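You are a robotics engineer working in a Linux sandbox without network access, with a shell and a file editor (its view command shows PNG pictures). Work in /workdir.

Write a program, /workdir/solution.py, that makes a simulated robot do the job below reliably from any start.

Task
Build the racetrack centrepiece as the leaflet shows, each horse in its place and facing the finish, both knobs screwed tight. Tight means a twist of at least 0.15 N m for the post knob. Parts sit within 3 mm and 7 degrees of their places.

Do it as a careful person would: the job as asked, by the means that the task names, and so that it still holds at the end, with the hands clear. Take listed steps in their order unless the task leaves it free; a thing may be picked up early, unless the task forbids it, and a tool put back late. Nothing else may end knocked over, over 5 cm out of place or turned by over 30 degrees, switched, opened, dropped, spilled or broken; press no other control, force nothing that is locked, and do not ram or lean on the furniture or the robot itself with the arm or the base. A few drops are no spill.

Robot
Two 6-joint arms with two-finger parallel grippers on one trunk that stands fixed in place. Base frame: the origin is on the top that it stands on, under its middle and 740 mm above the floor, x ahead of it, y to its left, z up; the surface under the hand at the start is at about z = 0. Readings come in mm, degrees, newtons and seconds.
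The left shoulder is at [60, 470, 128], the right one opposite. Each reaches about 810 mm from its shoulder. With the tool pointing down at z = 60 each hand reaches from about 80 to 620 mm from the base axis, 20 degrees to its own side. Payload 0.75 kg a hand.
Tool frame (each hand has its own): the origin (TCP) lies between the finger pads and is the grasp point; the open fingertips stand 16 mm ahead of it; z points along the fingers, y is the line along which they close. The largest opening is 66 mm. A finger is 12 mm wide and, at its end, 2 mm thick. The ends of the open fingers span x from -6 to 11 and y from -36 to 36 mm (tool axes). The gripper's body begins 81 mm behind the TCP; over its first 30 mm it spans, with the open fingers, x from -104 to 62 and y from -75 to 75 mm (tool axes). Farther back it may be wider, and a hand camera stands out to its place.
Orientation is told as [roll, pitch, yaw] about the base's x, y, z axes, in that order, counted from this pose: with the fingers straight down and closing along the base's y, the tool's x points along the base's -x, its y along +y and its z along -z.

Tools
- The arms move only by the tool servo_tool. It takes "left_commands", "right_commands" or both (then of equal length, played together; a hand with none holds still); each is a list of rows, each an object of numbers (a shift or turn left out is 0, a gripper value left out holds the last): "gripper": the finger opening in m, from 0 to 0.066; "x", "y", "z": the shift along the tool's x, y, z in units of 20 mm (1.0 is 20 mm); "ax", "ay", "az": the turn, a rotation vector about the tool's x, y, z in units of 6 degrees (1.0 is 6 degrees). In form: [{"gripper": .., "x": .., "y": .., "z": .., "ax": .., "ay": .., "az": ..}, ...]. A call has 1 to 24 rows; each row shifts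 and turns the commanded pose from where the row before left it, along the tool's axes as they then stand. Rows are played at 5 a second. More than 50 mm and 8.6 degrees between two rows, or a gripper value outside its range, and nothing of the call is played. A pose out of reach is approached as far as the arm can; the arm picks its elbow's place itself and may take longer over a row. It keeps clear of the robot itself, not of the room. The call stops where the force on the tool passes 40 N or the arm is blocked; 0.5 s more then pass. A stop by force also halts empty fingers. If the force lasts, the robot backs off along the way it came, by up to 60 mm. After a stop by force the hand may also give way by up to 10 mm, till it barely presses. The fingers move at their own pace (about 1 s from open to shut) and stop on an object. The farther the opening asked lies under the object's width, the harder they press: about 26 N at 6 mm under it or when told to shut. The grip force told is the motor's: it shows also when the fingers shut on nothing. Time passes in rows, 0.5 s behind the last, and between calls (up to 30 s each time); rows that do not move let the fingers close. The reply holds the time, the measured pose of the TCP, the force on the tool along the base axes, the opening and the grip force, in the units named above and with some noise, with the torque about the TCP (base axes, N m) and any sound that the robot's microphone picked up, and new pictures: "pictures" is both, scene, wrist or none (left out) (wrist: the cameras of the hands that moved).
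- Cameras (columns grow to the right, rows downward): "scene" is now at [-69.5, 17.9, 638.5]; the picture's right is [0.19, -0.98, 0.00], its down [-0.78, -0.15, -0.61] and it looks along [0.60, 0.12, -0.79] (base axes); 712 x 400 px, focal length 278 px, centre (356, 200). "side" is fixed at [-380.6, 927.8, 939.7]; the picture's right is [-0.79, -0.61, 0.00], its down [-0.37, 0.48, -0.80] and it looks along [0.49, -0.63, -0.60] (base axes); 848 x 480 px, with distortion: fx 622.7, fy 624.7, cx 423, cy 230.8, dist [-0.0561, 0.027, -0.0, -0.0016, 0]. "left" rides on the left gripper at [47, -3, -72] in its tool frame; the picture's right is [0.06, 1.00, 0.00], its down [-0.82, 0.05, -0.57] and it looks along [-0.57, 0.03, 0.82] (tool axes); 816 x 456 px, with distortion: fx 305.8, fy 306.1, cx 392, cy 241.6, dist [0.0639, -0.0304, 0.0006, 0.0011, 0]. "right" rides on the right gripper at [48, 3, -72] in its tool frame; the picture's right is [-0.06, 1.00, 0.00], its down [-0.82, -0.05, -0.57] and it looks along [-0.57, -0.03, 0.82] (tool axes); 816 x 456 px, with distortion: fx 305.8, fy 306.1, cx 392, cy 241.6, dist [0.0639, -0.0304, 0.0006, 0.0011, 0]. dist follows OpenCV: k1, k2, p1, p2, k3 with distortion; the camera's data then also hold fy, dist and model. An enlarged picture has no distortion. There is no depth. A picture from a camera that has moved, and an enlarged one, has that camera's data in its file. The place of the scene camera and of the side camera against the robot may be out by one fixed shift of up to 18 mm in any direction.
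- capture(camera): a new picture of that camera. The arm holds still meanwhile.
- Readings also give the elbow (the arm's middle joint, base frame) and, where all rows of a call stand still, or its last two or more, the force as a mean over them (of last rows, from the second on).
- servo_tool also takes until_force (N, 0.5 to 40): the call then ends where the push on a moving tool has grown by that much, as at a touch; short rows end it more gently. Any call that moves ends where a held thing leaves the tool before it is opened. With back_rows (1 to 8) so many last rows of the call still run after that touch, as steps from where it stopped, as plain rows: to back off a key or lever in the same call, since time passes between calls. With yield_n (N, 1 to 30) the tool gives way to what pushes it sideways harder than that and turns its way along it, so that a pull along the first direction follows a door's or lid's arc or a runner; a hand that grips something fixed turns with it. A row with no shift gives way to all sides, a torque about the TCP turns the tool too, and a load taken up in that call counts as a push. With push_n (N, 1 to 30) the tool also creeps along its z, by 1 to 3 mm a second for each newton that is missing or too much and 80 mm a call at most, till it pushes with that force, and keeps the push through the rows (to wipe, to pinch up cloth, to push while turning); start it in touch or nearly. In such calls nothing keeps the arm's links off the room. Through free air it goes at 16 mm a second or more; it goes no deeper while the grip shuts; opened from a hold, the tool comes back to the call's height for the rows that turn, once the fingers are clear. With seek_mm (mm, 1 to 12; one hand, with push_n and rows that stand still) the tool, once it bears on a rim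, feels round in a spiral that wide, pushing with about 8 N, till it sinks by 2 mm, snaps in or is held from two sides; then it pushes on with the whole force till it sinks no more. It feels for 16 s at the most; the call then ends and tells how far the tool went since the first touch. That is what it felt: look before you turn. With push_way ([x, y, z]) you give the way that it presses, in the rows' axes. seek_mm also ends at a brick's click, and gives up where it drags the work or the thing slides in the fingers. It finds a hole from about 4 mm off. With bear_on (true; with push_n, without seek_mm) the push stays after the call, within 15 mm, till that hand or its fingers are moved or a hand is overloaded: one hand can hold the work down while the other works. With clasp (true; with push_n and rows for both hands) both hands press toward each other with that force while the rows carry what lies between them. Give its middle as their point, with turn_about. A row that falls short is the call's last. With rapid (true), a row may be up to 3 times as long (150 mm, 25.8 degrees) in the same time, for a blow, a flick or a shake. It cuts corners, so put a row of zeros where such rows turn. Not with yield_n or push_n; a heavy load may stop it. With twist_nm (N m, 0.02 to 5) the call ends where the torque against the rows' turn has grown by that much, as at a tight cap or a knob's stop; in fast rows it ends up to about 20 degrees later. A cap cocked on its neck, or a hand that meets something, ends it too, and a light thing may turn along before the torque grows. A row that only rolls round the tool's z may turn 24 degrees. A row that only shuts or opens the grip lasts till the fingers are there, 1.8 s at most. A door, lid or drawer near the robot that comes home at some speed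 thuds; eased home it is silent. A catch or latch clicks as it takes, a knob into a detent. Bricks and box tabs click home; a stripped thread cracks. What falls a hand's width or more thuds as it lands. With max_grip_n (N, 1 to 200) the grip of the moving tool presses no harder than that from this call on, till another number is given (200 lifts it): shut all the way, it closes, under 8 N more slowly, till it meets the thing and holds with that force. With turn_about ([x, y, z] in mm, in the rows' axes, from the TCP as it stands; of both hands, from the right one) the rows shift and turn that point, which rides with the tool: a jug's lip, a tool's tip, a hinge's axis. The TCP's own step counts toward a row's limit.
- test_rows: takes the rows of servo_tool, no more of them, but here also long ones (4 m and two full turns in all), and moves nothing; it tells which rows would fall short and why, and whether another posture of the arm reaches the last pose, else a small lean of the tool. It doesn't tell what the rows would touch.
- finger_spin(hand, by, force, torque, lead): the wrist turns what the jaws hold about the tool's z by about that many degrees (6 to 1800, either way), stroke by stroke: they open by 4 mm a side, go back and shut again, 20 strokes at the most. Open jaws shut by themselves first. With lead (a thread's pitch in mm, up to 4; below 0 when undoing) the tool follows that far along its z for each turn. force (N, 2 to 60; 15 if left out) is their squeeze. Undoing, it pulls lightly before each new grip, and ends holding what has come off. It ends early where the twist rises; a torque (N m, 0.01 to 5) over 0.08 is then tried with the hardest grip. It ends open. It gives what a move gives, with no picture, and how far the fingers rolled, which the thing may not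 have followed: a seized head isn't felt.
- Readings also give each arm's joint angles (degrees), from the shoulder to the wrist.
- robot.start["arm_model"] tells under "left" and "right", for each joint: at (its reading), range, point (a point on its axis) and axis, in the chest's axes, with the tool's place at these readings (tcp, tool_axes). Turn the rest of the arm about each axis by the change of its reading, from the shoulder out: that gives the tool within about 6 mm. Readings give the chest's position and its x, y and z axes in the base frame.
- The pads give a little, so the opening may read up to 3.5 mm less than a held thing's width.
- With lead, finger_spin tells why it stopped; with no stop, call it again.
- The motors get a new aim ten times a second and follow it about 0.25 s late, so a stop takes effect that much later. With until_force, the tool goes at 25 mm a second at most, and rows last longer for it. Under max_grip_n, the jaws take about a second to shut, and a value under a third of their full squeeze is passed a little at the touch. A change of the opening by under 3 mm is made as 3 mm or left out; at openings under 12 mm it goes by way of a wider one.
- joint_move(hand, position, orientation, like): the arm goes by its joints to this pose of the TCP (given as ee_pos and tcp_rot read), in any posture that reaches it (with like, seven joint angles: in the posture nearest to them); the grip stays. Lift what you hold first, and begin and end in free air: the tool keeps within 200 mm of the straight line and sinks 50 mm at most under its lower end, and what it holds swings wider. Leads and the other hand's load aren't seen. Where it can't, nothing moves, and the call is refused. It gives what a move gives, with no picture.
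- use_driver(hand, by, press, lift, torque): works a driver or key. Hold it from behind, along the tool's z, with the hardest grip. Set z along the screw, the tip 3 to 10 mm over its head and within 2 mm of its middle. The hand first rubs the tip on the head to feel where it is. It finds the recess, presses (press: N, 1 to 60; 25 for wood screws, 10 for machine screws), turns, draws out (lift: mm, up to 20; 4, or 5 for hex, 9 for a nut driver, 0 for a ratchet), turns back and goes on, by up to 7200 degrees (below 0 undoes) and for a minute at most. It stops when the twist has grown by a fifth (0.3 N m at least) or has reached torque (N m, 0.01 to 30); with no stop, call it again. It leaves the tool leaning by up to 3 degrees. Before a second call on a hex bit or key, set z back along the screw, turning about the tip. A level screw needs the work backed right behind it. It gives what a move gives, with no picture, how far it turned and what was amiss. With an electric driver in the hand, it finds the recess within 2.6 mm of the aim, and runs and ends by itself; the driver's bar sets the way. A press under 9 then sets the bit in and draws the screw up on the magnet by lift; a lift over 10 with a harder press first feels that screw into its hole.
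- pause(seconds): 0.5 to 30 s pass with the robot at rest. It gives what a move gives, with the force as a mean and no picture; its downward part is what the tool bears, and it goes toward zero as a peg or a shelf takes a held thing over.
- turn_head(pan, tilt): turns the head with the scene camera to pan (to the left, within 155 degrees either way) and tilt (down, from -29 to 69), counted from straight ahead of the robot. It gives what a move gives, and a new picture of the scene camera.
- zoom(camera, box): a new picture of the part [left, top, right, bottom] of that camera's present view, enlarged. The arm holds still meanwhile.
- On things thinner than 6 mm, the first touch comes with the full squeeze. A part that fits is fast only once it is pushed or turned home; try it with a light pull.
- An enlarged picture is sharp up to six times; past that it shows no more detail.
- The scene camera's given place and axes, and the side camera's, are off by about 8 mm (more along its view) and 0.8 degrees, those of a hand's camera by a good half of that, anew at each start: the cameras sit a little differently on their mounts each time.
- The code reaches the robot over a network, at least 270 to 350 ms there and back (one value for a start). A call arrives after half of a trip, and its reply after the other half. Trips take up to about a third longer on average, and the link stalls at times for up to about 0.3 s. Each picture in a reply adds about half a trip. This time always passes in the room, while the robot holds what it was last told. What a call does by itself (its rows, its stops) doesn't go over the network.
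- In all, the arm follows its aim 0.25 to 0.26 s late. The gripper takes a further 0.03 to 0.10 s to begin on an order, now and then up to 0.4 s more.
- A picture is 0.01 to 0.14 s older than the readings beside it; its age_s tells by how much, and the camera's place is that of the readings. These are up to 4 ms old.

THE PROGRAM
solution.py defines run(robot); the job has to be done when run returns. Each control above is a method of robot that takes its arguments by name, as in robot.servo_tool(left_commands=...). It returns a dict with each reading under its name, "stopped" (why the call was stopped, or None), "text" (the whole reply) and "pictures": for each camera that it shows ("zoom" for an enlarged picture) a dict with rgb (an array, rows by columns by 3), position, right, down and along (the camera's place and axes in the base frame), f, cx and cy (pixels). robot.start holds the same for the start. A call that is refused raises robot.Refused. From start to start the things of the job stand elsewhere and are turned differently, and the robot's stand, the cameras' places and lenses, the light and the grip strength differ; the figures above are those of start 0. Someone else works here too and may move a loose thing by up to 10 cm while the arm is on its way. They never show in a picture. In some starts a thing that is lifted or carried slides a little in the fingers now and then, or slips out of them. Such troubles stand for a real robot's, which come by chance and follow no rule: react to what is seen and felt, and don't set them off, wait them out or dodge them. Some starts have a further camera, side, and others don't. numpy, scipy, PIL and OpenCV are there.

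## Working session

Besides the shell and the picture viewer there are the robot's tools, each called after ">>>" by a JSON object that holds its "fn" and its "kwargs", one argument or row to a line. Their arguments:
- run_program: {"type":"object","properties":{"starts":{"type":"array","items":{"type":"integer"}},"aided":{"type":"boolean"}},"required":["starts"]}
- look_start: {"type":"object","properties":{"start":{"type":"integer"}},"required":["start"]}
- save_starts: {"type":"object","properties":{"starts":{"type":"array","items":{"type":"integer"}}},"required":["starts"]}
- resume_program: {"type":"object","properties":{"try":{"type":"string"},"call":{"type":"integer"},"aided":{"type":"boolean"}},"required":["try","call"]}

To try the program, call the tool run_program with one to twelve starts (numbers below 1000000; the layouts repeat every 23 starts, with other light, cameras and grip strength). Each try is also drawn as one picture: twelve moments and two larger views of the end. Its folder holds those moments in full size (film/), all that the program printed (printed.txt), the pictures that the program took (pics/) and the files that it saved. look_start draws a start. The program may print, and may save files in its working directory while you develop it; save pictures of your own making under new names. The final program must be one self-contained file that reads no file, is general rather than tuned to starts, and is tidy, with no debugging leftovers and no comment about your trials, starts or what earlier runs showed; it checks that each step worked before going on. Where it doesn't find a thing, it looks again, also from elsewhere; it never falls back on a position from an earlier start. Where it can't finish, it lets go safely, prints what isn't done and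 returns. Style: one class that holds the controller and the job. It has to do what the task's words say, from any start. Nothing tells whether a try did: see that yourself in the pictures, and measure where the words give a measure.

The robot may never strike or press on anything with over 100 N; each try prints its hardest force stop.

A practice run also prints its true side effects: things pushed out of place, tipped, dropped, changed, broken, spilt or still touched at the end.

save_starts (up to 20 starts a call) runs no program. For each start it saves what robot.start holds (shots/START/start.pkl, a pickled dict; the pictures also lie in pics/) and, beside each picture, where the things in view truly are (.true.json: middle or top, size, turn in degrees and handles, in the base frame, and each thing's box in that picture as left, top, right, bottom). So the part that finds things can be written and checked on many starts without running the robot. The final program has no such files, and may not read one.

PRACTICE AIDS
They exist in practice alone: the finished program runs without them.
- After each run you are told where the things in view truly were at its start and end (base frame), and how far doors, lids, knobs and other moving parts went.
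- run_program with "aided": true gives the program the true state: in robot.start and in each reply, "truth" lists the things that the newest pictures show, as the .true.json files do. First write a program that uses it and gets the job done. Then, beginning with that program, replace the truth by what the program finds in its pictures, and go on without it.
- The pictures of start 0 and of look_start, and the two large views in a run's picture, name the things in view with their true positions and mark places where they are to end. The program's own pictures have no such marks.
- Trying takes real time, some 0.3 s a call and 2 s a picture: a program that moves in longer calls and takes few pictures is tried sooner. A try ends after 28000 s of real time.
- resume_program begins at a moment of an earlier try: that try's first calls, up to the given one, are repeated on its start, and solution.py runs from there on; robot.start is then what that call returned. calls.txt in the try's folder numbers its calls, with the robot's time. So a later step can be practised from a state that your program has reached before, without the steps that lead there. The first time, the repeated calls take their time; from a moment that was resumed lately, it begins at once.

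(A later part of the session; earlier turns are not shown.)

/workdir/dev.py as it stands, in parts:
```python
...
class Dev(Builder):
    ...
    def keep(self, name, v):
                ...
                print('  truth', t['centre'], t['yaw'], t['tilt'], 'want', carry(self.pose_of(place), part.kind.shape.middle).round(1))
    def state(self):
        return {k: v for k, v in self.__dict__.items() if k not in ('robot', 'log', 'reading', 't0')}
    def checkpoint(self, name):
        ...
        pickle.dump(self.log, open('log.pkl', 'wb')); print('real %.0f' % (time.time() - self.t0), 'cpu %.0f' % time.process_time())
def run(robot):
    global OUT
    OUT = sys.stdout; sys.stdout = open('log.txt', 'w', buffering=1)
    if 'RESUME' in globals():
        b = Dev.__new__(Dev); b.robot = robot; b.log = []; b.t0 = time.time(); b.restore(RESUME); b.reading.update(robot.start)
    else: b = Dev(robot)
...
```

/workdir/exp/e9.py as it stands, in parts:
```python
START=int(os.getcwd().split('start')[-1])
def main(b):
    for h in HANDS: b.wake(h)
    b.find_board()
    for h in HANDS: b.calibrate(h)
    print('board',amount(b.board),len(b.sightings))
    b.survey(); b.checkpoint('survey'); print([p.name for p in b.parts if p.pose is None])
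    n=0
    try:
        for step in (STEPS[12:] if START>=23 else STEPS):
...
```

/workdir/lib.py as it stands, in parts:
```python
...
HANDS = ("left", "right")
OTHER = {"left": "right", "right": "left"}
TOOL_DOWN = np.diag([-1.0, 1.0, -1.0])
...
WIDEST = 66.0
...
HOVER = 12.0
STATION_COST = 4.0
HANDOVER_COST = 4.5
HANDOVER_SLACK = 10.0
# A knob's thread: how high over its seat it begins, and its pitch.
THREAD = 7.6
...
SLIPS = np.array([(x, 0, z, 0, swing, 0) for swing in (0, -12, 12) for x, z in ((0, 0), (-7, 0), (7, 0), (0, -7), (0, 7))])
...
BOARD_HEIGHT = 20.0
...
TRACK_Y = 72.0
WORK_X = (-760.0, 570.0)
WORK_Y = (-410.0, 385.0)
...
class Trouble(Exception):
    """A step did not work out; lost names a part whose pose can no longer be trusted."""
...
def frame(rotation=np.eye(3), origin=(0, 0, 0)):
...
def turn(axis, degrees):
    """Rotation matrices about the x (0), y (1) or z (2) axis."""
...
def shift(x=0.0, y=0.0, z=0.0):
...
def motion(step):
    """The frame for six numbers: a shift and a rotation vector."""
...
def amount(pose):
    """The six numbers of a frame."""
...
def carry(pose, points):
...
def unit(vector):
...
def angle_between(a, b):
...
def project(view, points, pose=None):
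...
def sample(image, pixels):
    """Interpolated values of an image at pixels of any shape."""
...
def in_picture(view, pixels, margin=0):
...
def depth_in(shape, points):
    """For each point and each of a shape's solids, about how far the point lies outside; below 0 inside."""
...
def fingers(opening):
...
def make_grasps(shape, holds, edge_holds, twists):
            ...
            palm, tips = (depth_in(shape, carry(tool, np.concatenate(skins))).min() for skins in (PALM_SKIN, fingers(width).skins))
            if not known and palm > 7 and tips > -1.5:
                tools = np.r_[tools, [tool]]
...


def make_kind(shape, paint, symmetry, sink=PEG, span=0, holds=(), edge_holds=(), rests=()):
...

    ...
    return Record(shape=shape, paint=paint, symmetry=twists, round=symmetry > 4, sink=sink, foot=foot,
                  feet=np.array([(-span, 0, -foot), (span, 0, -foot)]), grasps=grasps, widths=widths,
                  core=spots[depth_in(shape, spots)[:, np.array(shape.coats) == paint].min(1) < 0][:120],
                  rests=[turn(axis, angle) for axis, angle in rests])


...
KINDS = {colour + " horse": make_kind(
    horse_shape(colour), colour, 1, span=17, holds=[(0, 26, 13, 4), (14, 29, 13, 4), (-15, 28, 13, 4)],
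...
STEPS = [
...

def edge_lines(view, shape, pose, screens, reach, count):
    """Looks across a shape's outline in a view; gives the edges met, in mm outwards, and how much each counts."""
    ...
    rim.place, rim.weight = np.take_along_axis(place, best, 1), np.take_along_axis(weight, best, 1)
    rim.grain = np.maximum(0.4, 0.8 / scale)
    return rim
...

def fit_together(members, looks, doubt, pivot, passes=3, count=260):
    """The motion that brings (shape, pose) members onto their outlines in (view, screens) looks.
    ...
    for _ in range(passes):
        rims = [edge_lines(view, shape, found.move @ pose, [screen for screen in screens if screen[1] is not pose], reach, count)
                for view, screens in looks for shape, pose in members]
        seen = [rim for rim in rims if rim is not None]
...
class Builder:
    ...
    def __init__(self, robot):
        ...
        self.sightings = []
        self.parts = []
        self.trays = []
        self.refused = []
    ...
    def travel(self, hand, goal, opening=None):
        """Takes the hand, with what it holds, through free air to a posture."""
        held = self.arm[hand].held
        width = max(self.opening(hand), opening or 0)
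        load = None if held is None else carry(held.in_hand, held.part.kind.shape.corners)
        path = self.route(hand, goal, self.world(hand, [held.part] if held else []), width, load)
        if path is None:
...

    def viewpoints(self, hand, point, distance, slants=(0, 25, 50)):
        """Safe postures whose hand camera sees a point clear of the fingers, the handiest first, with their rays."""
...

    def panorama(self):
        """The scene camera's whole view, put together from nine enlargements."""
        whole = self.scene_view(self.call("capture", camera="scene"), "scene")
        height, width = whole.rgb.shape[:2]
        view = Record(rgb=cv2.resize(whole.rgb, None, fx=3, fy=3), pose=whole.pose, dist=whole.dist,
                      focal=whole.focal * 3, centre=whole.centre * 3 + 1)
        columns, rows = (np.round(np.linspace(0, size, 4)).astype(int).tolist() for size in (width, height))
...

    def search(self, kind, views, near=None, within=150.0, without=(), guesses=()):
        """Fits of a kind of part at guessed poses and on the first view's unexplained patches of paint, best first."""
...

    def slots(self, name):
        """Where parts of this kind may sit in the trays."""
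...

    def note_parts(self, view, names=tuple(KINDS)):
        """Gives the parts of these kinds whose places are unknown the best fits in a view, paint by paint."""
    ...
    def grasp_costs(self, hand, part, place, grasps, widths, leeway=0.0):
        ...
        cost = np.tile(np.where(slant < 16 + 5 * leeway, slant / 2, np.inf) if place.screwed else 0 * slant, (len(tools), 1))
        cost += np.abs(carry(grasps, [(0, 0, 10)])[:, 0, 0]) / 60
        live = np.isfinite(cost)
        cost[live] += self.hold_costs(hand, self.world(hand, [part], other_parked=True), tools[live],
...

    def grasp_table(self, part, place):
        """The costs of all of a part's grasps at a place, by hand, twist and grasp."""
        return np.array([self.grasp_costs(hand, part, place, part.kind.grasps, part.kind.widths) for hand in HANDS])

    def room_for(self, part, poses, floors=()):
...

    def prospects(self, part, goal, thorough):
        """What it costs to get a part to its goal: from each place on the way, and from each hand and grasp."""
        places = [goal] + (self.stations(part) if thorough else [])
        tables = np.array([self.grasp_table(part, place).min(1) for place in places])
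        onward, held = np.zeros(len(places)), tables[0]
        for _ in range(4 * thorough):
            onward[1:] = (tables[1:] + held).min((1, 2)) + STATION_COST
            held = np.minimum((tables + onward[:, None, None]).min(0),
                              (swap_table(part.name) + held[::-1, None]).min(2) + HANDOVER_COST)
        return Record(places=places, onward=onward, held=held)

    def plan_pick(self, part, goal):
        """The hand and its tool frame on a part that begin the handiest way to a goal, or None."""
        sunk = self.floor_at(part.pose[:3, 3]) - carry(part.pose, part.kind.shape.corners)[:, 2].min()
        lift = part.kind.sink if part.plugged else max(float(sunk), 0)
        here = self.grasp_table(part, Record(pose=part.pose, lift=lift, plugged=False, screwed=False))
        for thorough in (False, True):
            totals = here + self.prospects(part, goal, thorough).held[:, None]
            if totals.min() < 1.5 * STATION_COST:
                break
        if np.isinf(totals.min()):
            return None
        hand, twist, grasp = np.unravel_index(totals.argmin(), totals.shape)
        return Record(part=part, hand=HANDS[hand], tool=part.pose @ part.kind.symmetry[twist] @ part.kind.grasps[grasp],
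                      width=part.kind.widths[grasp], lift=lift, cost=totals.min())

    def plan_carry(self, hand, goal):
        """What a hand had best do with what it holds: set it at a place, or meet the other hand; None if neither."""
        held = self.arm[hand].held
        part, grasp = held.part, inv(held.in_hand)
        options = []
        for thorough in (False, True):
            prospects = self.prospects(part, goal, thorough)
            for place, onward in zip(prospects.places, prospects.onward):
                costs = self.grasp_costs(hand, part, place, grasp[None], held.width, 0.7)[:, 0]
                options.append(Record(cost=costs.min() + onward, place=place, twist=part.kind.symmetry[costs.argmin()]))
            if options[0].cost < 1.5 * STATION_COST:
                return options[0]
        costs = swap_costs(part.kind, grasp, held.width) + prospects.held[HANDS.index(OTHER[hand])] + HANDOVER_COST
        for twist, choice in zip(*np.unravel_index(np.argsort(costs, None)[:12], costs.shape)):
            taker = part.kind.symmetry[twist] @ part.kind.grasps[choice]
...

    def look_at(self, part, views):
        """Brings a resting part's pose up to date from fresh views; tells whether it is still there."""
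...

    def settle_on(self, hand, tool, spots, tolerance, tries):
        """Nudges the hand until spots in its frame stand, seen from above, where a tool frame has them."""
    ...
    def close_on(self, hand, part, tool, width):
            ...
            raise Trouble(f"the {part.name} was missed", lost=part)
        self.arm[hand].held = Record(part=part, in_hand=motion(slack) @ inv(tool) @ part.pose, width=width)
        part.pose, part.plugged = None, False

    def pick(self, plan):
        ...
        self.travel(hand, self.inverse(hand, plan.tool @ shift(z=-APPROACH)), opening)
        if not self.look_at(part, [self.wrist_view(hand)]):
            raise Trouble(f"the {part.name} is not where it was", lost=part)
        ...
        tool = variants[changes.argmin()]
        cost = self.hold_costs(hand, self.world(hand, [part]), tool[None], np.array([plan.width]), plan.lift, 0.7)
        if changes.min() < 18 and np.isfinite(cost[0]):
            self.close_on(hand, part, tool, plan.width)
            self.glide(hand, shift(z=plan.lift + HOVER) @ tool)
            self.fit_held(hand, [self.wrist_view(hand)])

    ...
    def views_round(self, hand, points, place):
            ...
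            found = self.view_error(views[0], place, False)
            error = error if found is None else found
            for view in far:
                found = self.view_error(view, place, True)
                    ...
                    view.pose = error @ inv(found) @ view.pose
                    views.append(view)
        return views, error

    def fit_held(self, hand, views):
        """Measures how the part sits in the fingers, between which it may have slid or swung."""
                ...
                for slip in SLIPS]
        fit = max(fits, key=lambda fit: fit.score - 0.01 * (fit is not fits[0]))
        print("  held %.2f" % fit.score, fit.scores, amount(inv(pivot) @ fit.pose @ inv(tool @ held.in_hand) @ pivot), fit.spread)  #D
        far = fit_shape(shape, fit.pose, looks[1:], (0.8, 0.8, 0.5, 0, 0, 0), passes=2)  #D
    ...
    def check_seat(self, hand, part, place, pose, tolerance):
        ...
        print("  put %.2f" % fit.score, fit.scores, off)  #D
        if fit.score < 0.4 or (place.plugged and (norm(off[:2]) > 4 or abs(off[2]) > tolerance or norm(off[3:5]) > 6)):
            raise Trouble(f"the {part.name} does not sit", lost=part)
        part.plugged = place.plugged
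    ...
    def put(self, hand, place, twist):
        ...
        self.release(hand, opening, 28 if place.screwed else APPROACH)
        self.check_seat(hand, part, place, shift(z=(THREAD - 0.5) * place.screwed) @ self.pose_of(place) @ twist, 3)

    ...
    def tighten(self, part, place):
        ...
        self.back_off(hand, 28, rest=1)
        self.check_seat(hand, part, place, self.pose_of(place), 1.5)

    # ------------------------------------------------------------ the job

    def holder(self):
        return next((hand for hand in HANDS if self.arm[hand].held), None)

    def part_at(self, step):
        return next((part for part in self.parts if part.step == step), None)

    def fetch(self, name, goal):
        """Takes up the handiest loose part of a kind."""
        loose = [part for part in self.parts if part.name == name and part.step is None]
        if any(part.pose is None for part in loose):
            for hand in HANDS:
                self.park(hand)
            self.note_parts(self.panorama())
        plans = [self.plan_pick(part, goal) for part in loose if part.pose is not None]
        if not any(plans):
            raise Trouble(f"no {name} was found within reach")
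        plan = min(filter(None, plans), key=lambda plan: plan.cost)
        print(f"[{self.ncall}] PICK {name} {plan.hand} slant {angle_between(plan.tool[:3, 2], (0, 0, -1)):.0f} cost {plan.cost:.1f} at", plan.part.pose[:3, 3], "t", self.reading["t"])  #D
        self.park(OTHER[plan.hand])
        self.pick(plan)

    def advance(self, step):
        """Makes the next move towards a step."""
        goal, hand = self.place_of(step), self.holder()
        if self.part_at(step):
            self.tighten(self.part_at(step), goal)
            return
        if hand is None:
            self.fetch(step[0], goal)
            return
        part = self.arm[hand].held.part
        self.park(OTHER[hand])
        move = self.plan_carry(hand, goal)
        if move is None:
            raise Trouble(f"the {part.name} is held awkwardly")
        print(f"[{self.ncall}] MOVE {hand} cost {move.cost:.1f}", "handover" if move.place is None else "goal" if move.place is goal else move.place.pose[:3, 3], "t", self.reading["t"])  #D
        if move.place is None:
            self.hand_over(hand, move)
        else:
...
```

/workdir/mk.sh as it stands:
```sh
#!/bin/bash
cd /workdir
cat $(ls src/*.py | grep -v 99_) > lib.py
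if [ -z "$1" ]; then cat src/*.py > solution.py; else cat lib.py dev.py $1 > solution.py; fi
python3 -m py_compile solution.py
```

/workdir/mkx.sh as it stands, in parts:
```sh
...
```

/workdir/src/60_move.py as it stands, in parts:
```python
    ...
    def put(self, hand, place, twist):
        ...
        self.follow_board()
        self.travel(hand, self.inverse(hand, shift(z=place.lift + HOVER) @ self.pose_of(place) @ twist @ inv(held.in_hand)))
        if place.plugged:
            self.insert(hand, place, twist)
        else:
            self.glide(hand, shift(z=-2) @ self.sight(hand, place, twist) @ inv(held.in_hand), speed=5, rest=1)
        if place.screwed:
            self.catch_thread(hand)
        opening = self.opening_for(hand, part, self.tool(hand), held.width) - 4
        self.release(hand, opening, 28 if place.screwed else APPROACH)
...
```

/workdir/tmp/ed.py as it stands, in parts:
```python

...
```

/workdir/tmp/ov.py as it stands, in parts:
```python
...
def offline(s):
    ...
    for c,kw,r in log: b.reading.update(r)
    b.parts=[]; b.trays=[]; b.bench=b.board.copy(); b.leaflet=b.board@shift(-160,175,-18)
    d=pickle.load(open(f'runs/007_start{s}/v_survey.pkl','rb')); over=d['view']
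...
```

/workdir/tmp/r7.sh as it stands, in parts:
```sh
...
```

```bash
cd /workdir && cat > tmp/e1.py <<'E'
from ed import *
sub('src/00_head.py',('HANDOVER_SLACK = 10.0\n','ASKEW_COST = 9.0\nHANDOVER_SLACK = 10.0\n'),
 ('WORK_X = (-760.0, 570.0)','WORK_X = (-730.0, 570.0)'))
sub('src/02_shapes.py',('tips > -1.5','tips > -1.2'),
 ('''grasps=grasps, widths=widths,
''','''grasps=grasps, widths=widths, holds=holds,
'''))
sub('src/03_vision.py',
 ('def edge_lines(view, shape, pose, screens, reach, count):','def edge_lines(view, shape, pose, screens, reach, count, grain):'),
 ('np.maximum(0.4, 0.8 / scale)','np.maximum(grain, 0.8 / scale)'),
 ('passes=3, count=260):','passes=3, count=260, least_grain=0.4):'),
 ('''        rims = [edge_lines(view, shape, found.move @ pose, [screen for screen in screens if screen[1] is not pose], reach, count)
                for view''','''        rims = [edge_lines(view, shape, found.move @ pose, [screen for screen in screens if screen[1] is not pose],
                           reach, count, least_grain) for view'''))
open('src/03_vision.py','a').write('''

def tumblings(kind, maps, point, count=600):
    """Poses of any attitude near a point in which a part covers the most of several (view, paint map) pairs."""
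    chance = np.random.default_rng(0)
    centre = kind.core.mean(0)

    def cover(poses):
        return sum(sample(found, project(view, carry(poses, kind.core[:60] - centre))).mean(1) for view, found in maps)

    poses = frame(Rotation.random(count, 0).as_matrix(), chance.normal(point, 8, (count, 3)))
    covers = cover(poses)
    for size in np.geomspace(10, 1, 50):
        trials = poses @ motion(chance.normal(0, np.repeat([size, np.degrees(size / kind.shape.radius)], 3), (count, 6)))
        gains = cover(trials) - covers
        poses[gains > 0], covers = trials[gains > 0], covers + np.maximum(gains, 0)
    return poses[np.argsort(-covers)[:80]] @ shift(*-centre)

''')
between('src/30_plan.py','    def viewpoints(',None,'''    def close_view(self, point, distance, earlier=()):
        """A hand camera's view of a point, clear of the fingers and from another side than earlier views; or None."""
        bearing, slant, roll = (grid.ravel() for grid in np.meshgrid(np.arange(0, 360, 30), (12, 30, 48), np.arange(0, 360, 45)))
        rays = turn(2, bearing) @ turn(1, -slant) @ turn(2, roll) @ TOOL_DOWN
        cameras = frame(rays @ turn(1, 18), point - distance * rays[..., 2])
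        fresh = in_sight(point + (0, 0, 8), cameras[:, :3, 3], [(*thing, 0.0) for thing in self.lying_about() + self.fixtures()])
        for view in earlier:
            fresh &= angle_between(rays[..., 2], point - view.pose[:3, 3]) > 38
        options = []
        for hand in HANDS:
            joints = self.inverse(hand, cameras @ shift(*-self.arm[hand].mount[:3, 3]))
            cost = self.strain(hand, joints) + slant / 50 + np.abs(joints - self.joints(hand)).max(1) / 100
            live = np.flatnonzero(fresh & np.isfinite(cost))
            if len(live):
                room = self.clearances(hand, self.world(hand, other_parked=True), joints[live], WIDEST)
                options += [(cost[k], hand, joints[k]) for k in live[np.all(room > (60, 25, 60, 25, 10), 1)]]
        if not options:
            return None
        _, hand, joints = min(options, key=lambda option: option[0])
        self.park(OTHER[hand])
        self.travel(hand, joints, WIDEST)
        return self.wrist_view(hand)
''')
between('src/40_find.py','    def search(','    def slots(','''    def unexplained(self, kind, view, screens):
        """Where a view shows a kind's paint on nothing that is known."""
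        known = [screen[:2] for screen in screens] + [(SURROUNDINGS, self.bench)]
        if kind.paint not in ("black", "white"):
            known = [(shape, pose) for shape, pose in known if shape.coats[0] not in ("black", "table")]
        if kind is TRAY:
            return cv2.morphologyEx(paint_map(view, kind.paint, known + [(BOARD, self.board)]), cv2.MORPH_CLOSE, np.ones((25, 25)))
        return paint_map(view, kind.paint, known, self.grounds())

    def search(self, kind, view, near=None, within=50.0, without=(), guesses=()):
        """Fits of a resting part at guessed poses and on a view's unexplained patches of its paint, best first."""
        looks = [(view, self.screens(view, without))]
        found = self.unexplained(kind, *looks[0])
        groups = [[(pose, -0.1)] for pose in guesses] + [
            placings(kind, view, found, seed, float(self.floor_at(seed)))
            for seed in self.seeds(kind, view, found, near, within)]
        fits = []
        for group in filter(None, groups):
            trials = [(self.fit_resting(kind, pose, looks, 3.0, passes=2, count=110), handicap) for pose, handicap in group]
            first, handicap = max(trials, key=lambda trial: trial[0].score - trial[1])
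            away = unit((first.pose[:3, 3] - view.pose[:3, 3]) * (1, 1, 0)) * min(kind.shape.radius / 8, 9)
            best = max((self.fit_resting(kind, shift(*(away * way)) @ first.pose, looks, 2.0) for way in (0, -1, 1)),
                       key=lambda fit: fit.score)
            best.centre = carry(best.pose, kind.core.mean(0))
            best.cover = sample(found, project(view, carry(best.pose, kind.core))).mean()
            best.worth = best.score - handicap - 0.5 * max(0.8 - best.share, 0) - max(0.5 - best.cover, 0) * (handicap >= 0)
            fits.append(best)
        return sorted(fits, key=lambda fit: -fit.worth)

    def search_tumbled(self, kind, views, near, without, guesses):
        """The best fit to several views of a part that lies near a point in any attitude."""
        looks = [(view, self.screens(view, without)) for view in views]
        maps = [(view, self.unexplained(kind, view, screens)) for view, screens in looks]
        resting_fits = [fit for view in views for fit in self.search(kind, view, near, without=without)[:1]]

        def loosely(pose, slack, **options):
            doubt = np.repeat([slack, np.degrees(slack / min(kind.shape.radius, 30))], 3)
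            return fit_shape(kind.shape, pose, looks, doubt, least_grain=1.0, **options)

        def judged(pose, handicap):
            fits = [fit_shape(kind.shape, pose, [look], (1.2, 1.2, 1.2, 0, 0, 0), passes=2) for look in looks]
            corners = carry(pose, kind.shape.corners)
            cover = np.mean([sample(found, project(view, carry(pose, kind.core))) for view, found in maps])
            score = sum(fit.score * fit.share for fit in fits) / max(sum(fit.share for fit in fits), 0.8)
            return Record(pose=pose, worth=score - handicap - 0.5 * max(0.4 - cover, 0) + min(corners[:, 2].min() + 3, 0) / 30,
                          info=np.array([fit.score for fit in fits] + [cover, handicap]))  #D

        trials = [loosely(pose, 2.5, passes=2, count=70) for pose in tumblings(kind, maps, near)]
        steady = [self.fit_resting(kind, pose, looks, 2.5, least_grain=1.0) for pose in [fit.pose for fit in resting_fits] + guesses]
        free = [loosely(fit.pose, 2.5) for fit in steady + sorted(trials, key=lambda fit: -fit.score)[:8]]
        return max([judged(fit.pose, 0) for fit in steady] + [judged(fit.pose, 0.06) for fit in free], key=lambda fit: fit.worth)

''')
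between('src/40_find.py','    def note_parts(',None,'''    def note_parts(self, view):
        """Gives the parts whose places are unknown the best fits in a view, paint by paint."""
        for paint in PAINTS:
            lost = [part for part in self.parts if part.pose is None and part.kind.paint == paint]
            fits = [(fit.worth + KINDS[name].shape.radius / 400, name, fit.pose) for name in {part.name for part in lost}
                    for fit in self.search(KINDS[name], view, guesses=self.slots(name)) if fit.worth > 0.48]
            for _, name, pose in sorted(fits, key=lambda fit: -fit[0]):
                core = carry(pose, KINDS[name].core)
                part = next((part for part in lost if part.name == name and part.pose is None), None)
                if part and all(np.isfinite(enters(other.kind.shape, other.pose, view.pose[:3, 3], core, 1.5)).mean() < 0.45
                                for other in lost if other.pose is not None):
                    part.pose = pose

    def note_trays(self, view):
        """Finds the two trays; what stands in one that has been moved goes along with it."""
        before, found = self.trays, []
        self.trays = []
        for fit in self.search(TRAY, view, without=self.parts, guesses=before):
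            if fit.worth > 0.3 and len(found) < 2 and all(norm((fit.pose - tray)[:2, 3]) > 180 for tray in found):
                found.append(fit.pose)
        self.trays = found if len(found) >= len(before) else before
        for old in before:
            new = min((pose for tray in self.trays for pose in tray @ TRAY.symmetry), key=lambda pose: norm(amount(inv(old) @ pose)))
            print("  tray", amount(inv(old) @ new))  #D
            for part in self.parts:
                if part.pose is not None and np.abs((inv(old) @ part.pose)[:2, 3]).max() < 100 and 4 < norm(amount(inv(old) @ new)) < 150:
                    part.pose = new @ inv(old) @ part.pose

    def survey(self):
        """Finds the leaflet, the trays and the parts."""
        view = self.panorama()
        self.bench = self.board.copy()
        self.leaflet = self.bench @ shift(-150, 190, -BOARD_HEIGHT)
        screens = [screen for screen in self.screens(view) if screen[0] is not LEAFLET] + [(BOARD, self.board, 0.0)]
        starts = [self.leaflet @ motion((x, y, 0, 0, 0, yaw)) for x in (-36, -12, 12, 36) for y in (-14, 10) for yaw in (-2, 2)]
        self.leaflet = max((fit_shape(LEAFLET, pose, [(view, screens)], (8, 8, 0, 0, 0, 2), passes=4) for pose in starts),
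                           key=lambda fit: fit.score).pose
        self.note_trays(view)
        self.note_parts(view)

    def lookalikes(self, part):
        """The loose parts of other kinds that this one may be mistaken for."""
        return [other for other in self.parts if other.step is None and other.name != part.name
                and other.kind.round and other.kind.paint == part.kind.paint]

    def examine(self, part, spot):
        """Looks at a spot from up to three sides; tells whether a lost part was found there."""
        rivals, views = self.lookalikes(part), []
        guesses = [pose for pose in self.slots(part.name) + [part.last] if pose is not None
                   and norm(carry(pose, part.kind.core.mean(0)) - spot) < 40]
        while len(views) < 3 and (view := self.close_view(spot, 150 + part.kind.shape.radius, views)):
            views.append(view)
            fits = self.search(part.kind, view, spot, without=rivals, guesses=guesses)
            print(f"  [{self.ncall}] lead", spot, *["%.2f %.2f %s" % (fit.worth, fit.cover, fit.centre) for fit in fits[:1]])  #D
            if len(views) == 1 and not any(fit.cover > 0.3 or fit.worth > 0.5 for fit in fits):
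                return False
            spot = fits[0].centre if len(views) == 1 else spot
        if not views:
            return False
        fit = self.search_tumbled(part.kind, views, spot, rivals, guesses)
        print("  examined %.2f" % fit.worth, fit.info, amount(fit.pose))  #D
        if fit.worth < 0.52 or any(self.search_tumbled(KINDS[name], views, spot, rivals, []).worth > fit.worth
                                   for name in {rival.name for rival in rivals}):
            return False
        part.pose = fit.pose
        for rival in rivals:
            if rival.pose is not None and norm(carry(rival.pose, rival.kind.core.mean(0)) - spot) < 20:
                rival.pose = None
        return True

    def shown(self, view, points, farthest=np.inf):
        """Which points a view shows."""
        rays = points - view.pose[:3, 3]
        return (in_picture(view, project(view, points), 25) & (unit(rays) @ view.pose[:3, 2] > 0.6)
                & (norm(rays, axis=1) < farthest) & in_sight(view.pose[:3, 3], points, self.screens(view)))

    def locate(self, part):
        """Looks for a lost part from the head, then through a hand's camera: at likely spots first, then all over."""
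        for hand in HANDS:
            self.park(hand)
        self.follow_board()
        view = self.panorama()
        self.note_trays(view)
        print(f"[{self.ncall}] LOCATE", part.name, "t", self.reading["t"])  #D
        cells = carry(self.bench, np.stack(np.meshgrid(np.arange(*WORK_X, 50) + 25, np.arange(*WORK_Y, 50) + 25, 5), -1).reshape(-1, 3))
        cells = cells[np.all([depth_in(shape, carry(inv(pose), cells)).min(1) > 10
                              for shape, pose in self.fixtures() + [(SURROUNDINGS, self.bench)]], 0)]
        leads = [] if part.last is None else [(0.6, carry(part.last, part.kind.core.mean(0)))]
        cells = cells[np.argsort(norm(cells - leads[0][1], axis=1) if leads else self.shown(view, cells), kind="stable")]
        tried = []
        while len(cells):
            if view is not None:
                fits = self.search(part.kind, view, without=self.lookalikes(part), guesses=self.slots(part.name))
                leads += [(fit.worth, fit.centre) for fit in fits if fit.worth > 0.2 and (fit.cover > 0.4 or fit.worth > 0.5)][:3]
            for _, spot in sorted(leads, key=lambda lead: -lead[0]):
                if all(norm(spot - other) > 30 for other in tried):
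                    tried.append(spot)
                    if self.examine(part, spot):
                        return
            view = self.close_view(cells[0], 260)
            cells = cells[1:] if view is None else cells[1:][~self.shown(view, cells[1:], 420)]
        raise Trouble(f"a {part.name} was not found")
''')
sub('src/10_core.py',('        self.parts = []\n','''        self.parts = [Record(name=name, kind=KINDS[name], pose=None, last=None, plugged=False, step=None, tight=False)
                      for name, *_ in STEPS]
'''))
sub('src/50_hold.py',
('''        cost += np.abs(carry(grasps, [(0, 0, 10)])[:, 0, 0]) / 60
''','''        cost += norm(carry(grasps, [(0, 0, 11)])[:, 0, ::2] - part.kind.holds[0][:2], axis=1) / 50
'''),
('''    def grasp_table(self, part, place):
        """The costs of all of a part's grasps at a place, by hand, twist and grasp."""
        return np.array([self.grasp_costs(hand, part, place, part.kind.grasps, part.kind.widths) for hand in HANDS])
''','''    def grasp_table(self, part, place, skew=np.eye(4), leeway=0.0):
        """The costs of all of a part's grasps at a place, by hand, twist and grasp."""
        return np.array([self.grasp_costs(hand, part, place, part.kind.grasps @ skew, part.kind.widths, leeway) for hand in HANDS])
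'''))
between('src/50_hold.py','    def prospects(','        costs = swap_costs(part.kind','''    def prospects(self, part, goal, thorough):
        """What it costs to get a part to its goal: from each place on the way, and from each hand and grasp.

        A knob should be taken to its stud from where it stood upright, as only then is its axis well known."""
        places = [goal] + (self.stations(part) if thorough else [])
        tables = np.array([self.grasp_table(part, place).min(1) for place in places])
        onward = np.full(len(places), ASKEW_COST * goal.screwed)
        held = tables[0] + onward[0]
        for _ in range(4 * thorough):
            onward[1:] = (tables[1:] + np.minimum(held, tables[0])).min((1, 2)) + STATION_COST
            held = np.minimum((tables + onward[:, None, None]).min(0),
                              (swap_table(part.name) + held[::-1, None]).min(2) + HANDOVER_COST)
        return Record(places=places, onward=onward, held=held, upright=np.minimum(held, tables[0]))

    def plan_pick(self, part, goal):
        """The hand and its tool frame on a part that begin the handiest way to a goal, or None.

        A loose part that the fingers cannot meet squarely is taken askew, and rolls into line as they shut."""
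        upright = part.pose[2, 2] > 0.99
        sunk = self.floor_at(part.pose[:3, 3]) - carry(part.pose, part.kind.shape.corners)[:, 2].min()
        seated = part.plugged or any(self.sits(part, step, 12) for step in STEPS)
        lift = part.kind.sink if seated else max(float(sunk), 0) * upright
        place = Record(pose=part.pose, lift=lift, plugged=False, screwed=False)
        for leeway, angles in ((0, [0]), (0.7, [0] if lift > 4 else [0, 12, -12, 24, -24])):
            skews = shift(z=12) @ frame(turn(0, angles)) @ shift(z=-12)
            here = np.array([self.grasp_table(part, place, skew, leeway) + abs(angle) / 6 for skew, angle in zip(skews, angles)])
            for thorough in (False, True):
                prospects = self.prospects(part, goal, thorough)
                totals = here + (prospects.upright if upright else prospects.held)[:, None]
                if totals.min() < 1.5 * STATION_COST:
                    break
            if np.isfinite(totals.min()):
                skew, hand, twist, grasp = np.unravel_index(totals.argmin(), totals.shape)
                return Record(part=part, hand=HANDS[hand], width=part.kind.widths[grasp], lift=lift, cost=totals.min(),
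                              tool=part.pose @ part.kind.symmetry[twist] @ part.kind.grasps[grasp] @ skews[skew], skew=skews[skew])
        return None

    def plan_carry(self, hand, goal):
        """What a hand had best do with what it holds: set it at a place, or meet the other hand; None if neither."""
        held = self.arm[hand].held
        part, grasp = held.part, inv(held.in_hand)
        options = []
        for thorough in (False, True):
            prospects = self.prospects(part, goal, thorough)
            prospects.onward[0] *= not held.stood
            for place, onward in zip(prospects.places, prospects.onward):
                costs = self.grasp_costs(hand, part, place, grasp[None], held.width, 0.7)[:, 0]
                options.append(Record(cost=costs.min() + onward, place=place, twist=part.kind.symmetry[costs.argmin()]))
            if options[0].cost < 1.5 * STATION_COST:
                return options[0]
''')
between('src/60_move.py','    def look_at(','    def settle_on(','''    def look_at(self, part, view):
        """Brings a resting part's pose up to date from a fresh view; tells whether it is still there."""
        fit = self.fit_resting(part.kind, part.pose, [(view, self.screens(view, [part]))], 3.5, passes=4)
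        print(f"  look {part.name} {fit.score:.2f} {fit.share:.2f}", amount(inv(part.pose) @ fit.pose))  #D
        if fit.score < 0.6 or part.kind.round or part.pose[2, 2] < 0.99:
            centre = carry(part.pose, part.kind.core.mean(0))
            fit = self.search(part.kind, view, centre, without=[part], guesses=[fit.pose])[0]
            rivals = [rival for name in {other.name for other in self.lookalikes(part)}
                      for rival in self.search(KINDS[name], view, fit.centre, 15, [part])]
            print("  search %.2f" % fit.score, amount(inv(part.pose) @ fit.pose).round(), [round(rival.score, 2) for rival in rivals])  #D
            if fit.score < (0.58 if part.kind.round else 0.45) or any(rival.score > fit.score for rival in rivals):
                return False
        part.pose = fit.pose
        return True

''')
sub('src/60_move.py',
('''in_hand=motion(slack) @ inv(tool) @ part.pose, width=width)
        part.pose, part.plugged = None, False
''','''in_hand=motion(slack) @ inv(tool) @ part.pose, width=width, stood=False)
        self.forget(part)
'''),
('if not self.look_at(part, [self.wrist_view(hand)]):','if not self.look_at(part, self.wrist_view(hand)):'),
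('''            self.glide(hand, shift(z=plan.lift + HOVER) @ tool)
''','''            held = self.arm[hand].held
            held.in_hand, held.stood = plan.skew @ held.in_hand, part.last[2, 2] > 0.99
            self.glide(hand, shift(z=plan.lift + HOVER) @ tool)
'''),
('plan.lift, 0.7)','plan.lift, 1.0)'),
('''        fit = max(fits, key=lambda fit: fit.score - 0.01 * (fit is not fits[0]))
''','''        fit = fits[np.argmax([fit.score for fit in fits] - np.abs(SLIPS) @ (0.0015, 0, 0.0015, 0, 0.003, 0))]
'''),
('''        if fit.score < 0.4 or (place.plugged and (norm(off[:2]) > 4 or abs(off[2]) > tolerance or norm(off[3:5]) > 6)):
''','''        if fit.score < 0.4 or (place.plugged and (norm(off[:2]) > 4 or off[2] > tolerance or norm(off[3:5]) > 6)):
'''),
('@ self.pose_of(place) @ twist, 3)','@ self.pose_of(place) @ twist, 2.2 + place.screwed)'),
('''                    views.append(view)
''','''                    views.append(view)
            if len(views) == 1 and not seen:
                raise Trouble("the board is not where it was")
'''),
('''            error = error if found is None else found
''','''            seen = found is not None
            error = found if seen else error
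'''))
open('src/60_move.py','a').write('''
    def lay_down(self, hand):
        """Lays the held part on a free spot of the table, as nearly as can be in a way in which it rests."""
        held = self.arm[hand].held
        part, kind = held.part, held.part.kind
        tilts = np.arange(-40, 41, 5)
        attitudes = turn(1, tilts) @ TOOL_DOWN @ held.in_hand[:3, :3]
        ups = (np.array(kind.rests)[:, None] @ kind.symmetry[:, :3, :3])[:, :, 2].reshape(-1, 3)
        attitude = attitudes[np.argmin(angle_between(attitudes[:, None, 2], ups).min(1) + np.abs(tilts) / 2)]
        tools = np.array([place.pose for place in self.table_spots(part, attitude, range(0, 360, 30))]) @ inv(held.in_hand)
        tools = shift(z=max(3 - carry(tools[0], fingers(held.width + 12).corners)[:, 2].min(), 0)) @ tools
        costs = self.hold_costs(hand, self.world(hand), tools, np.full(len(tools), held.width), 0, 0.7)
        if np.isinf(costs.min()):
            raise Trouble(f"there is no room to lay the {part.name} down")
        tool = tools[costs.argmin()]
        print(f"[{self.ncall}] LAY DOWN", hand, amount(tool))  #D
        self.travel(hand, self.inverse(hand, shift(z=HOVER) @ tool))
        self.glide(hand, tool, speed=5, rest=1)
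        part.last = tool @ held.in_hand
        self.release(hand, held.width + 20)
''')
sub('src/65_screw.py',('self.pose_of(place), 1.5)','self.pose_of(place), 2.5)'))
open('src/70_job.py','w').write('''
    # ------------------------------------------------------------ the job

    def holder(self):
        return next((hand for hand in HANDS if self.arm[hand].held), None)

    def part_at(self, step):
        return next((part for part in self.parts if part.step == step), None)

    def unfinished(self):
        return [step for step in STEPS if not self.part_at(step) or step[0] == "knob" and not self.part_at(step).tight]

    @staticmethod
    def forget(part):
        vars(part).update(last=part.last if part.pose is None else part.pose, pose=None, plugged=False, step=None, tight=False)

    def sits(self, part, step, slack=2.0):
        """Whether a part's known pose is a step's place."""
        place = self.place_of(step)
        off = min(amount(inv(self.pose_of(place) @ part.kind.symmetry) @ part.pose), key=norm)
        return (part.name == step[0] and norm(off[:2]) < 2 + slack and -5 < off[2] < slack + THREAD * place.screwed
                and norm(off[3:5]) < 4 + slack and abs(off[5]) < 6 + slack)

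    def fetch(self, step):
        """Takes up the handiest loose part for a step; one that was lost is looked for first."""
        loose = [part for part in self.parts if part.name == step[0] and part.step is None]
        lost = [part for part in loose if part.pose is None]
        if len(lost) == len(loose) or any(part.last is not None for part in lost):
            part = max(lost, key=lambda part: part.last is not None)
            try:
                self.locate(part)
            finally:
                part.last = None
            return
        for part in loose:
            if part.pose is not None and self.sits(part, step):
                print("  SITS already")  #D
                part.step, part.plugged = step, True
                return
        plans = [self.plan_pick(part, self.place_of(step)) for part in loose if part.pose is not None]
        if not any(plans):
            raise Trouble(f"no {step[0]} can be taken", lost=loose[0])
        plan = min(filter(None, plans), key=lambda plan: plan.cost - 100 * self.on_board(plan.part))
        print(f"[{self.ncall}] PICK {step[0]} {plan.hand} slant {angle_between(plan.tool[:3, 2], (0, 0, -1)):.0f} width {plan.width} skew {amount(plan.skew)[3]:.0f} cost {plan.cost:.1f} at", plan.part.pose[:3, 3], "t", self.reading["t"])  #D
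        self.park(OTHER[plan.hand])
        self.pick(plan)

    def on_board(self, part):
        return depth_in(BOARD, carry(inv(self.board) @ part.pose, part.kind.shape.corners)).min() < 10

    def advance(self, step):
        """Makes the next move towards a step."""
        goal, hand = self.place_of(step), self.holder()
        if hand is None:
            if self.part_at(step):
                self.tighten(self.part_at(step), goal)
            else:
                self.fetch(step)
            return
        part = self.arm[hand].held.part
        self.park(OTHER[hand])
        move = self.plan_carry(hand, goal) if part.name == step[0] and not self.part_at(step) else None
        if move is None:
            self.lay_down(hand)
            return
        print(f"[{self.ncall}] MOVE {hand} cost {move.cost:.1f}", "handover" if move.place is None else "goal" if move.place is goal else move.place.pose[:3, 3], "t", self.reading["t"])  #D
        if move.place is None:
            self.hand_over(hand, move)
        else:
            self.put(hand, move.place, move.twist)
            part.step = step if move.place is goal else None

    def inspect(self):
        """Looks from three sides whether all that was built still stands; what does not is forgotten."""
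        for hand in HANDS:
            self.park(hand)
        self.follow_board()
        built = [part for part in self.parts if part.step]
        if built:
            corners = np.concatenate([carry(part.pose, part.kind.shape.corners) for part in built])
            views = [self.zoom(camera, corners) for camera in ("scene", *HANDS)]
            for part in built:
                fits = [fit_shape(part.kind.shape, part.pose, [(view, self.screens(view, [part]))], (2, 2, 2, 0, 0, 0))
                        for view in views]
                print("  stands", part.name, *["%.2f/%.2f" % (fit.score, fit.share) for fit in fits])  #D
                if sum(fit.score * fit.share for fit in fits) <= 0.45 * sum(fit.share for fit in fits):
                    self.forget(part)

    def build(self):
        """Works through the leaflet's steps, always on the first that is not done, and looks the work over after any mishap."""
        doubtful, mishaps = False, 0
        for _ in range(MOST_MOVES):
            try:
                if doubtful or not self.unfinished():
                    doubtful = False
                    self.inspect()
                if not self.unfinished() or mishaps > MOST_MISHAPS:
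                    return
                self.advance(self.unfinished()[0])
                self.progress()  #D
            except Trouble as trouble:
                print(f"[{self.ncall}] TROUBLE", trouble)  #D
                doubtful, mishaps = True, mishaps + 1
                if trouble.lost:
                    self.forget(trouble.lost)

    def prepare(self):
        for hand in HANDS:
            self.wake(hand)
        self.find_board()
        for hand in HANDS:
            self.calibrate(hand)
        self.survey()

    def withdraw(self):
        """Leaves both hands empty and clear of the work."""
        for hand in sorted(HANDS, key=lambda hand: self.arm[hand].held is None):
            if self.arm[hand].held:
                self.lay_down(hand)
            self.park(hand)

    def work(self):
        try:
            self.prepare()
            self.build()
            self.withdraw()
        except Trouble as trouble:
            print("Stopped:", trouble)
        for name, place, _ in self.unfinished():
            print(f"Not done: the {name} at {place[:2]} on the board")
''')
sub('src/00_head.py',('ASKEW_COST = 9.0\n','ASKEW_COST = 9.0\nMOST_MOVES, MOST_MISHAPS = 160, 30\n'))
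open('src/99_run.py','w').write('''

def run(robot):
    Builder(robot).work()
''')
open('mk.sh','w').write('''#!/bin/bash
cd /workdir
cat $(ls src/*.py | grep -v 99_) > lib.py
if [ -z "$1" ]; then cat src/*.py | grep -v '#D$' > solution.py; else cat lib.py dev.py $1 > solution.py; fi
python3 -m py_compile solution.py
''')
sub('src/40_find.py',('''            return Record(pose=pose, worth=score - handicap - 0.5 * max(0.4 - cover, 0) + min(corners[:, 2].min() + 3, 0) / 30,
                          info=np.array([fit.score for fit in fits] + [cover, handicap]))  #D
''','''            worth = score - handicap - 0.5 * max(0.4 - cover, 0) + min(corners[:, 2].min() + 3, 0) / 30
            return Record(pose=pose, worth=worth, info=np.array([fit.score for fit in fits] + [cover, handicap]))  #D
            return Record(pose=pose, worth=worth)
'''))
sub('dev.py',('''    def state(self):''','''    def panorama(self):
        v = super().panorama(); self.keep('pano', v); return v
    def progress(self):
        n = len(STEPS) - len(self.unfinished())
        if n > getattr(self, 'done', 0) and not self.holder(): self.done = n; self.checkpoint(f's{n}')
    def state(self):'''))
open('exp/e9.py','w').write('''START=int(os.getcwd().split('start')[-1])
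def main(b):
    if 'RESUME' not in globals():
        b.prepare()
        print('board',amount(b.board),len(b.sightings))
        b.checkpoint('survey'); print([p.name for p in b.parts if p.pose is None])
    b.build(); b.withdraw()
    print('left',[s[0] for s in b.unfinished()],'t',b.reading['t'],file=OUT)
''')
E
python3 tmp/e1.py && ./mkx.sh e9 && grep -n "search(" src/*.py tmp/t7.py | cut -c1-140; python3 -m pyflakes lib.py 2>&1 | head; cat tmp/t7.py; python3 --version; python3 -c "import scipy; print(scipy.__version__)"
```

```text
src/40_find.py:73:    def search(self, kind, view, near=None, within=50.0, without=(), guesses=()):
src/40_find.py:97:        resting_fits = [fit for view in views for fit in self.search(kind, view, near, without=without)[:1]]
src/40_find.py:127:                    for fit in self.search(KINDS[name], view, guesses=self.slots(name)) if fit.worth > 0.48]
src/40_find.py:139:        for fit in self.search(TRAY, view, without=self.parts, guesses=before):
src/40_find.py:174:            fits = self.search(part.kind, view, spot, without=rivals, guesses=guesses)
src/40_find.py:214:                fits = self.search(part.kind, view, without=self.lookalikes(part), guesses=self.slots(part.name))
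src/60_move.py:17:            fit = self.search(part.kind, view, centre, without=[part], guesses=[fit.pose])[0]
src/60_move.py:19:                      for rival in self.search(KINDS[name], view, fit.centre, 15, [part])]
python3.13: No module named pyflakes
import sys,time; sys.path.insert(0,'tmp')
from ov import *
F=pickle.load(open('tmp/fit.pkl','rb')); ims=[]
for s in map(int,sys.argv[1:]):
    b,v=offline(s); b.panorama=lambda: v; t0=time.time()
    rec=[]; o=b.search
    def se(kind,*a,**k):
        r=o(kind,*a,**k); rec.append((kind,r)); return r
    b.search=se
    b.survey(); out=[]
    for p in b.parts:
        if p.pose is None: out.append(p.name[:4]+':NONE'); continue
        k=p.kind; c=carry(p.pose,k.shape.middle); T=[q for n,q,sc,t in F[s] if n==p.name]
        q=min(T,key=lambda q:norm(c-carry(q,k.shape.middle))); e=norm(c-carry(q,k.shape.middle)); a=angle_between(q[:3,2],p.pose[:3,2])
        w=[f.worth for kk,r in rec for f in r if f.pose is p.pose][0]
        out.append('%s:%.2f'%(p.name[:4],w)+('' if e<7.5 and a<15 else '[%.0f,%.0f]'%(e,a)))
    rest=sorted([(f.worth,[n for n in KINDS if KINDS[n] is kk][0][:4],*f.pose[:2,3]) for kk,r in rec[1:] for f in r if not any(p.pose is not None and norm(carry(p.pose,p.kind.shape.middle)-carry(f.pose,kk.shape.middle))<30 for p in b.parts)])[::-1][:3]
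    print(s,'%.0fs'%(time.time()-t0),' '.join(out),'| false',' '.join('%.2f %s(%d,%d)'%r for r in rest))
    pickle.dump(b,open(f'tmp/b{s}.pkl','wb')) if False else pickle.dump((b.parts,b.trays,b.leaflet),open(f'tmp/b{s}.pkl','wb'))
Python 3.13.15
1.16.1
```

```bash
cd /workdir && cat > tmp/e1.py <<'E'
from ed import *
sub('src/70_job.py',('''        for part in loose:
            if part.pose is not None and self.sits(part, step):''','''        loose = [part for part in loose if part.pose is not None]
        for part in loose:
            if self.sits(part, step):'''),
(' for part in loose if part.pose is not None]\n        if not any',' for part in loose]\n        if not any'))
sub('src/60_move.py',('''            self.insert(hand, place, twist)
''','''            try:
                self.insert(hand, place, twist)
            except Trouble:
                self.glide(hand, shift(z=self.forward(hand, above)[2, 3] - self.tool(hand)[2, 3]) @ self.tool(hand))
                raise
'''),
('''        self.travel(hand, self.inverse(hand, shift(z=place.lift + HOVER) @ self.pose_of(place) @ twist @ inv(held.in_hand)))
''','''        above = self.inverse(hand, shift(z=place.lift + HOVER) @ self.pose_of(place) @ twist @ inv(held.in_hand))
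        self.travel(hand, above)
'''))
sub('tmp/ov.py',("b.parts=[]; b.trays","b.parts=Builder(FakeRobot(0)).parts; b.trays"))
E
python3 tmp/e1.py && ./mkx.sh e9 && time tmp/r7.sh | sed 's/ fenc:/ f/g; s/ post:/ p/g'
```

```text
bash: tmp/r7.sh: Permission denied

real	0m0.002s
user	0m0.003s
sys	0m0.000s
```

```bash
cd /workdir && time bash tmp/r7.sh | sed 's/ fenc:/ f/g; s/ post:/ p/g'
```

```text
23 22s purp:71 yell:75 blue:73 red :76 f67 f63 f63 f63 bush:73 bush:65 podi:82 trop:83 p75 p74 bann:89 knob:79[146,150] knob:74 | false 0.56 fenc(-6,640) 0.47 fenc(-44,101) 0.45 fenc(555,-57)
24 22s purp:76 yell:74 blue:70 red :76 f71 f70 f66 f64 bush:66 bush:NONE podi:90 trop:83 p72 p67 bann:84 knob:73[327,26] knob:49[6,21] | false 0.55 fenc(-29,330) 0.46 fenc(-20,636) 0.42 bush(563,-351)
25 25s purp:75 yell:73 blue:73 red :73 f68 f64[14,0] f64 f63 bush:68 bush:58 podi:81 trop:80[16,87] p73 p62 bann:93 knob:84 knob:67[381,27] | false 0.44 post(510,-122) 0.41 fenc(531,-78) 0.38 trop(449,318)
26 26s purp:75 yell:71 blue:76 red :75 f70 f67 f66 f63[572,0] bush:67 bush:53 podi:80 trop:83 p76 p70 bann:89 knob:89 knob:67[165,72] | false 0.62 fenc(361,508) 0.50 fenc(-12,703) 0.46 fenc(573,228)
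27 23s purp:81 yell:77 blue:79 red :84 f65 f64 f63 f63 bush:68 bush:64 podi:94 trop:87 p75 p68 bann:77 knob:87 knob:78[324,62] | false 0.53 fenc(-82,326) 0.49 fenc(536,-101) 0.45 red (474,-267)
28 24s purp:75 yell:73 blue:76 red :79 f68 f66 f63 f61 bush:68 bush:60 podi:NONE trop:79 p70[8,0] p62 bann:90 knob:83 knob:82[194,99] | false 0.49 fenc(-33,-328) 0.43 fenc(736,-206) 0.42 post(535,-106)
29 21s purp:78 yell:74 blue:79 red :79 f94 f70[14,0] f65 f57 bush:69 bush:63 podi:73[14,180] trop:80 p74 p70 bann:88 knob:80[76,161] knob:74 | false 0.43 post(159,298) 0.37 fenc(464,-133) 0.34 post(485,-179)
30 24s purp:73 yell:75 blue:72 red :78 f62 f61 f60 f59 bush:70 bush:NONE podi:92 trop:55 p69 p68 bann:87 knob:78 knob:65[214,162] | false 0.45 fenc(665,-244) 0.44 bush(46,-83) 0.43 fenc(474,-322)
31 22s purp:86 yell:77 blue:85 red :82 f68 f66 f63 f63 bush:69 bush:64 podi:93 trop:83 p81 p77 bann:92 knob:72[2,24] knob:72[279,36] | false 0.52 podi(-103,646) 0.37 fenc(451,-38) 0.36 fenc(-168,562)
32 23s purp:81 yell:79 blue:76 red :80 f65 f64 f59[9,0] f56 bush:65 bush:63 podi:80 trop:84 p69 p68 bann:76 knob:86 knob:82[184,93] | false 0.50 fenc(-70,328) 0.42 red (480,-304) 0.39 fenc(290,-181)
33 22s purp:80 yell:80 blue:89 red :84 f64 f62[25,0] f62 f62 bush:68 bush:NONE podi:96 trop:89 p74 p74 bann:89 knob:78 knob:76[422,7] | false 0.46 fenc(-68,-326) 0.42 fenc(725,-250) 0.41 fenc(512,-142)
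real	2m24.620s
user	4m3.519s
sys	0m13.464s
```

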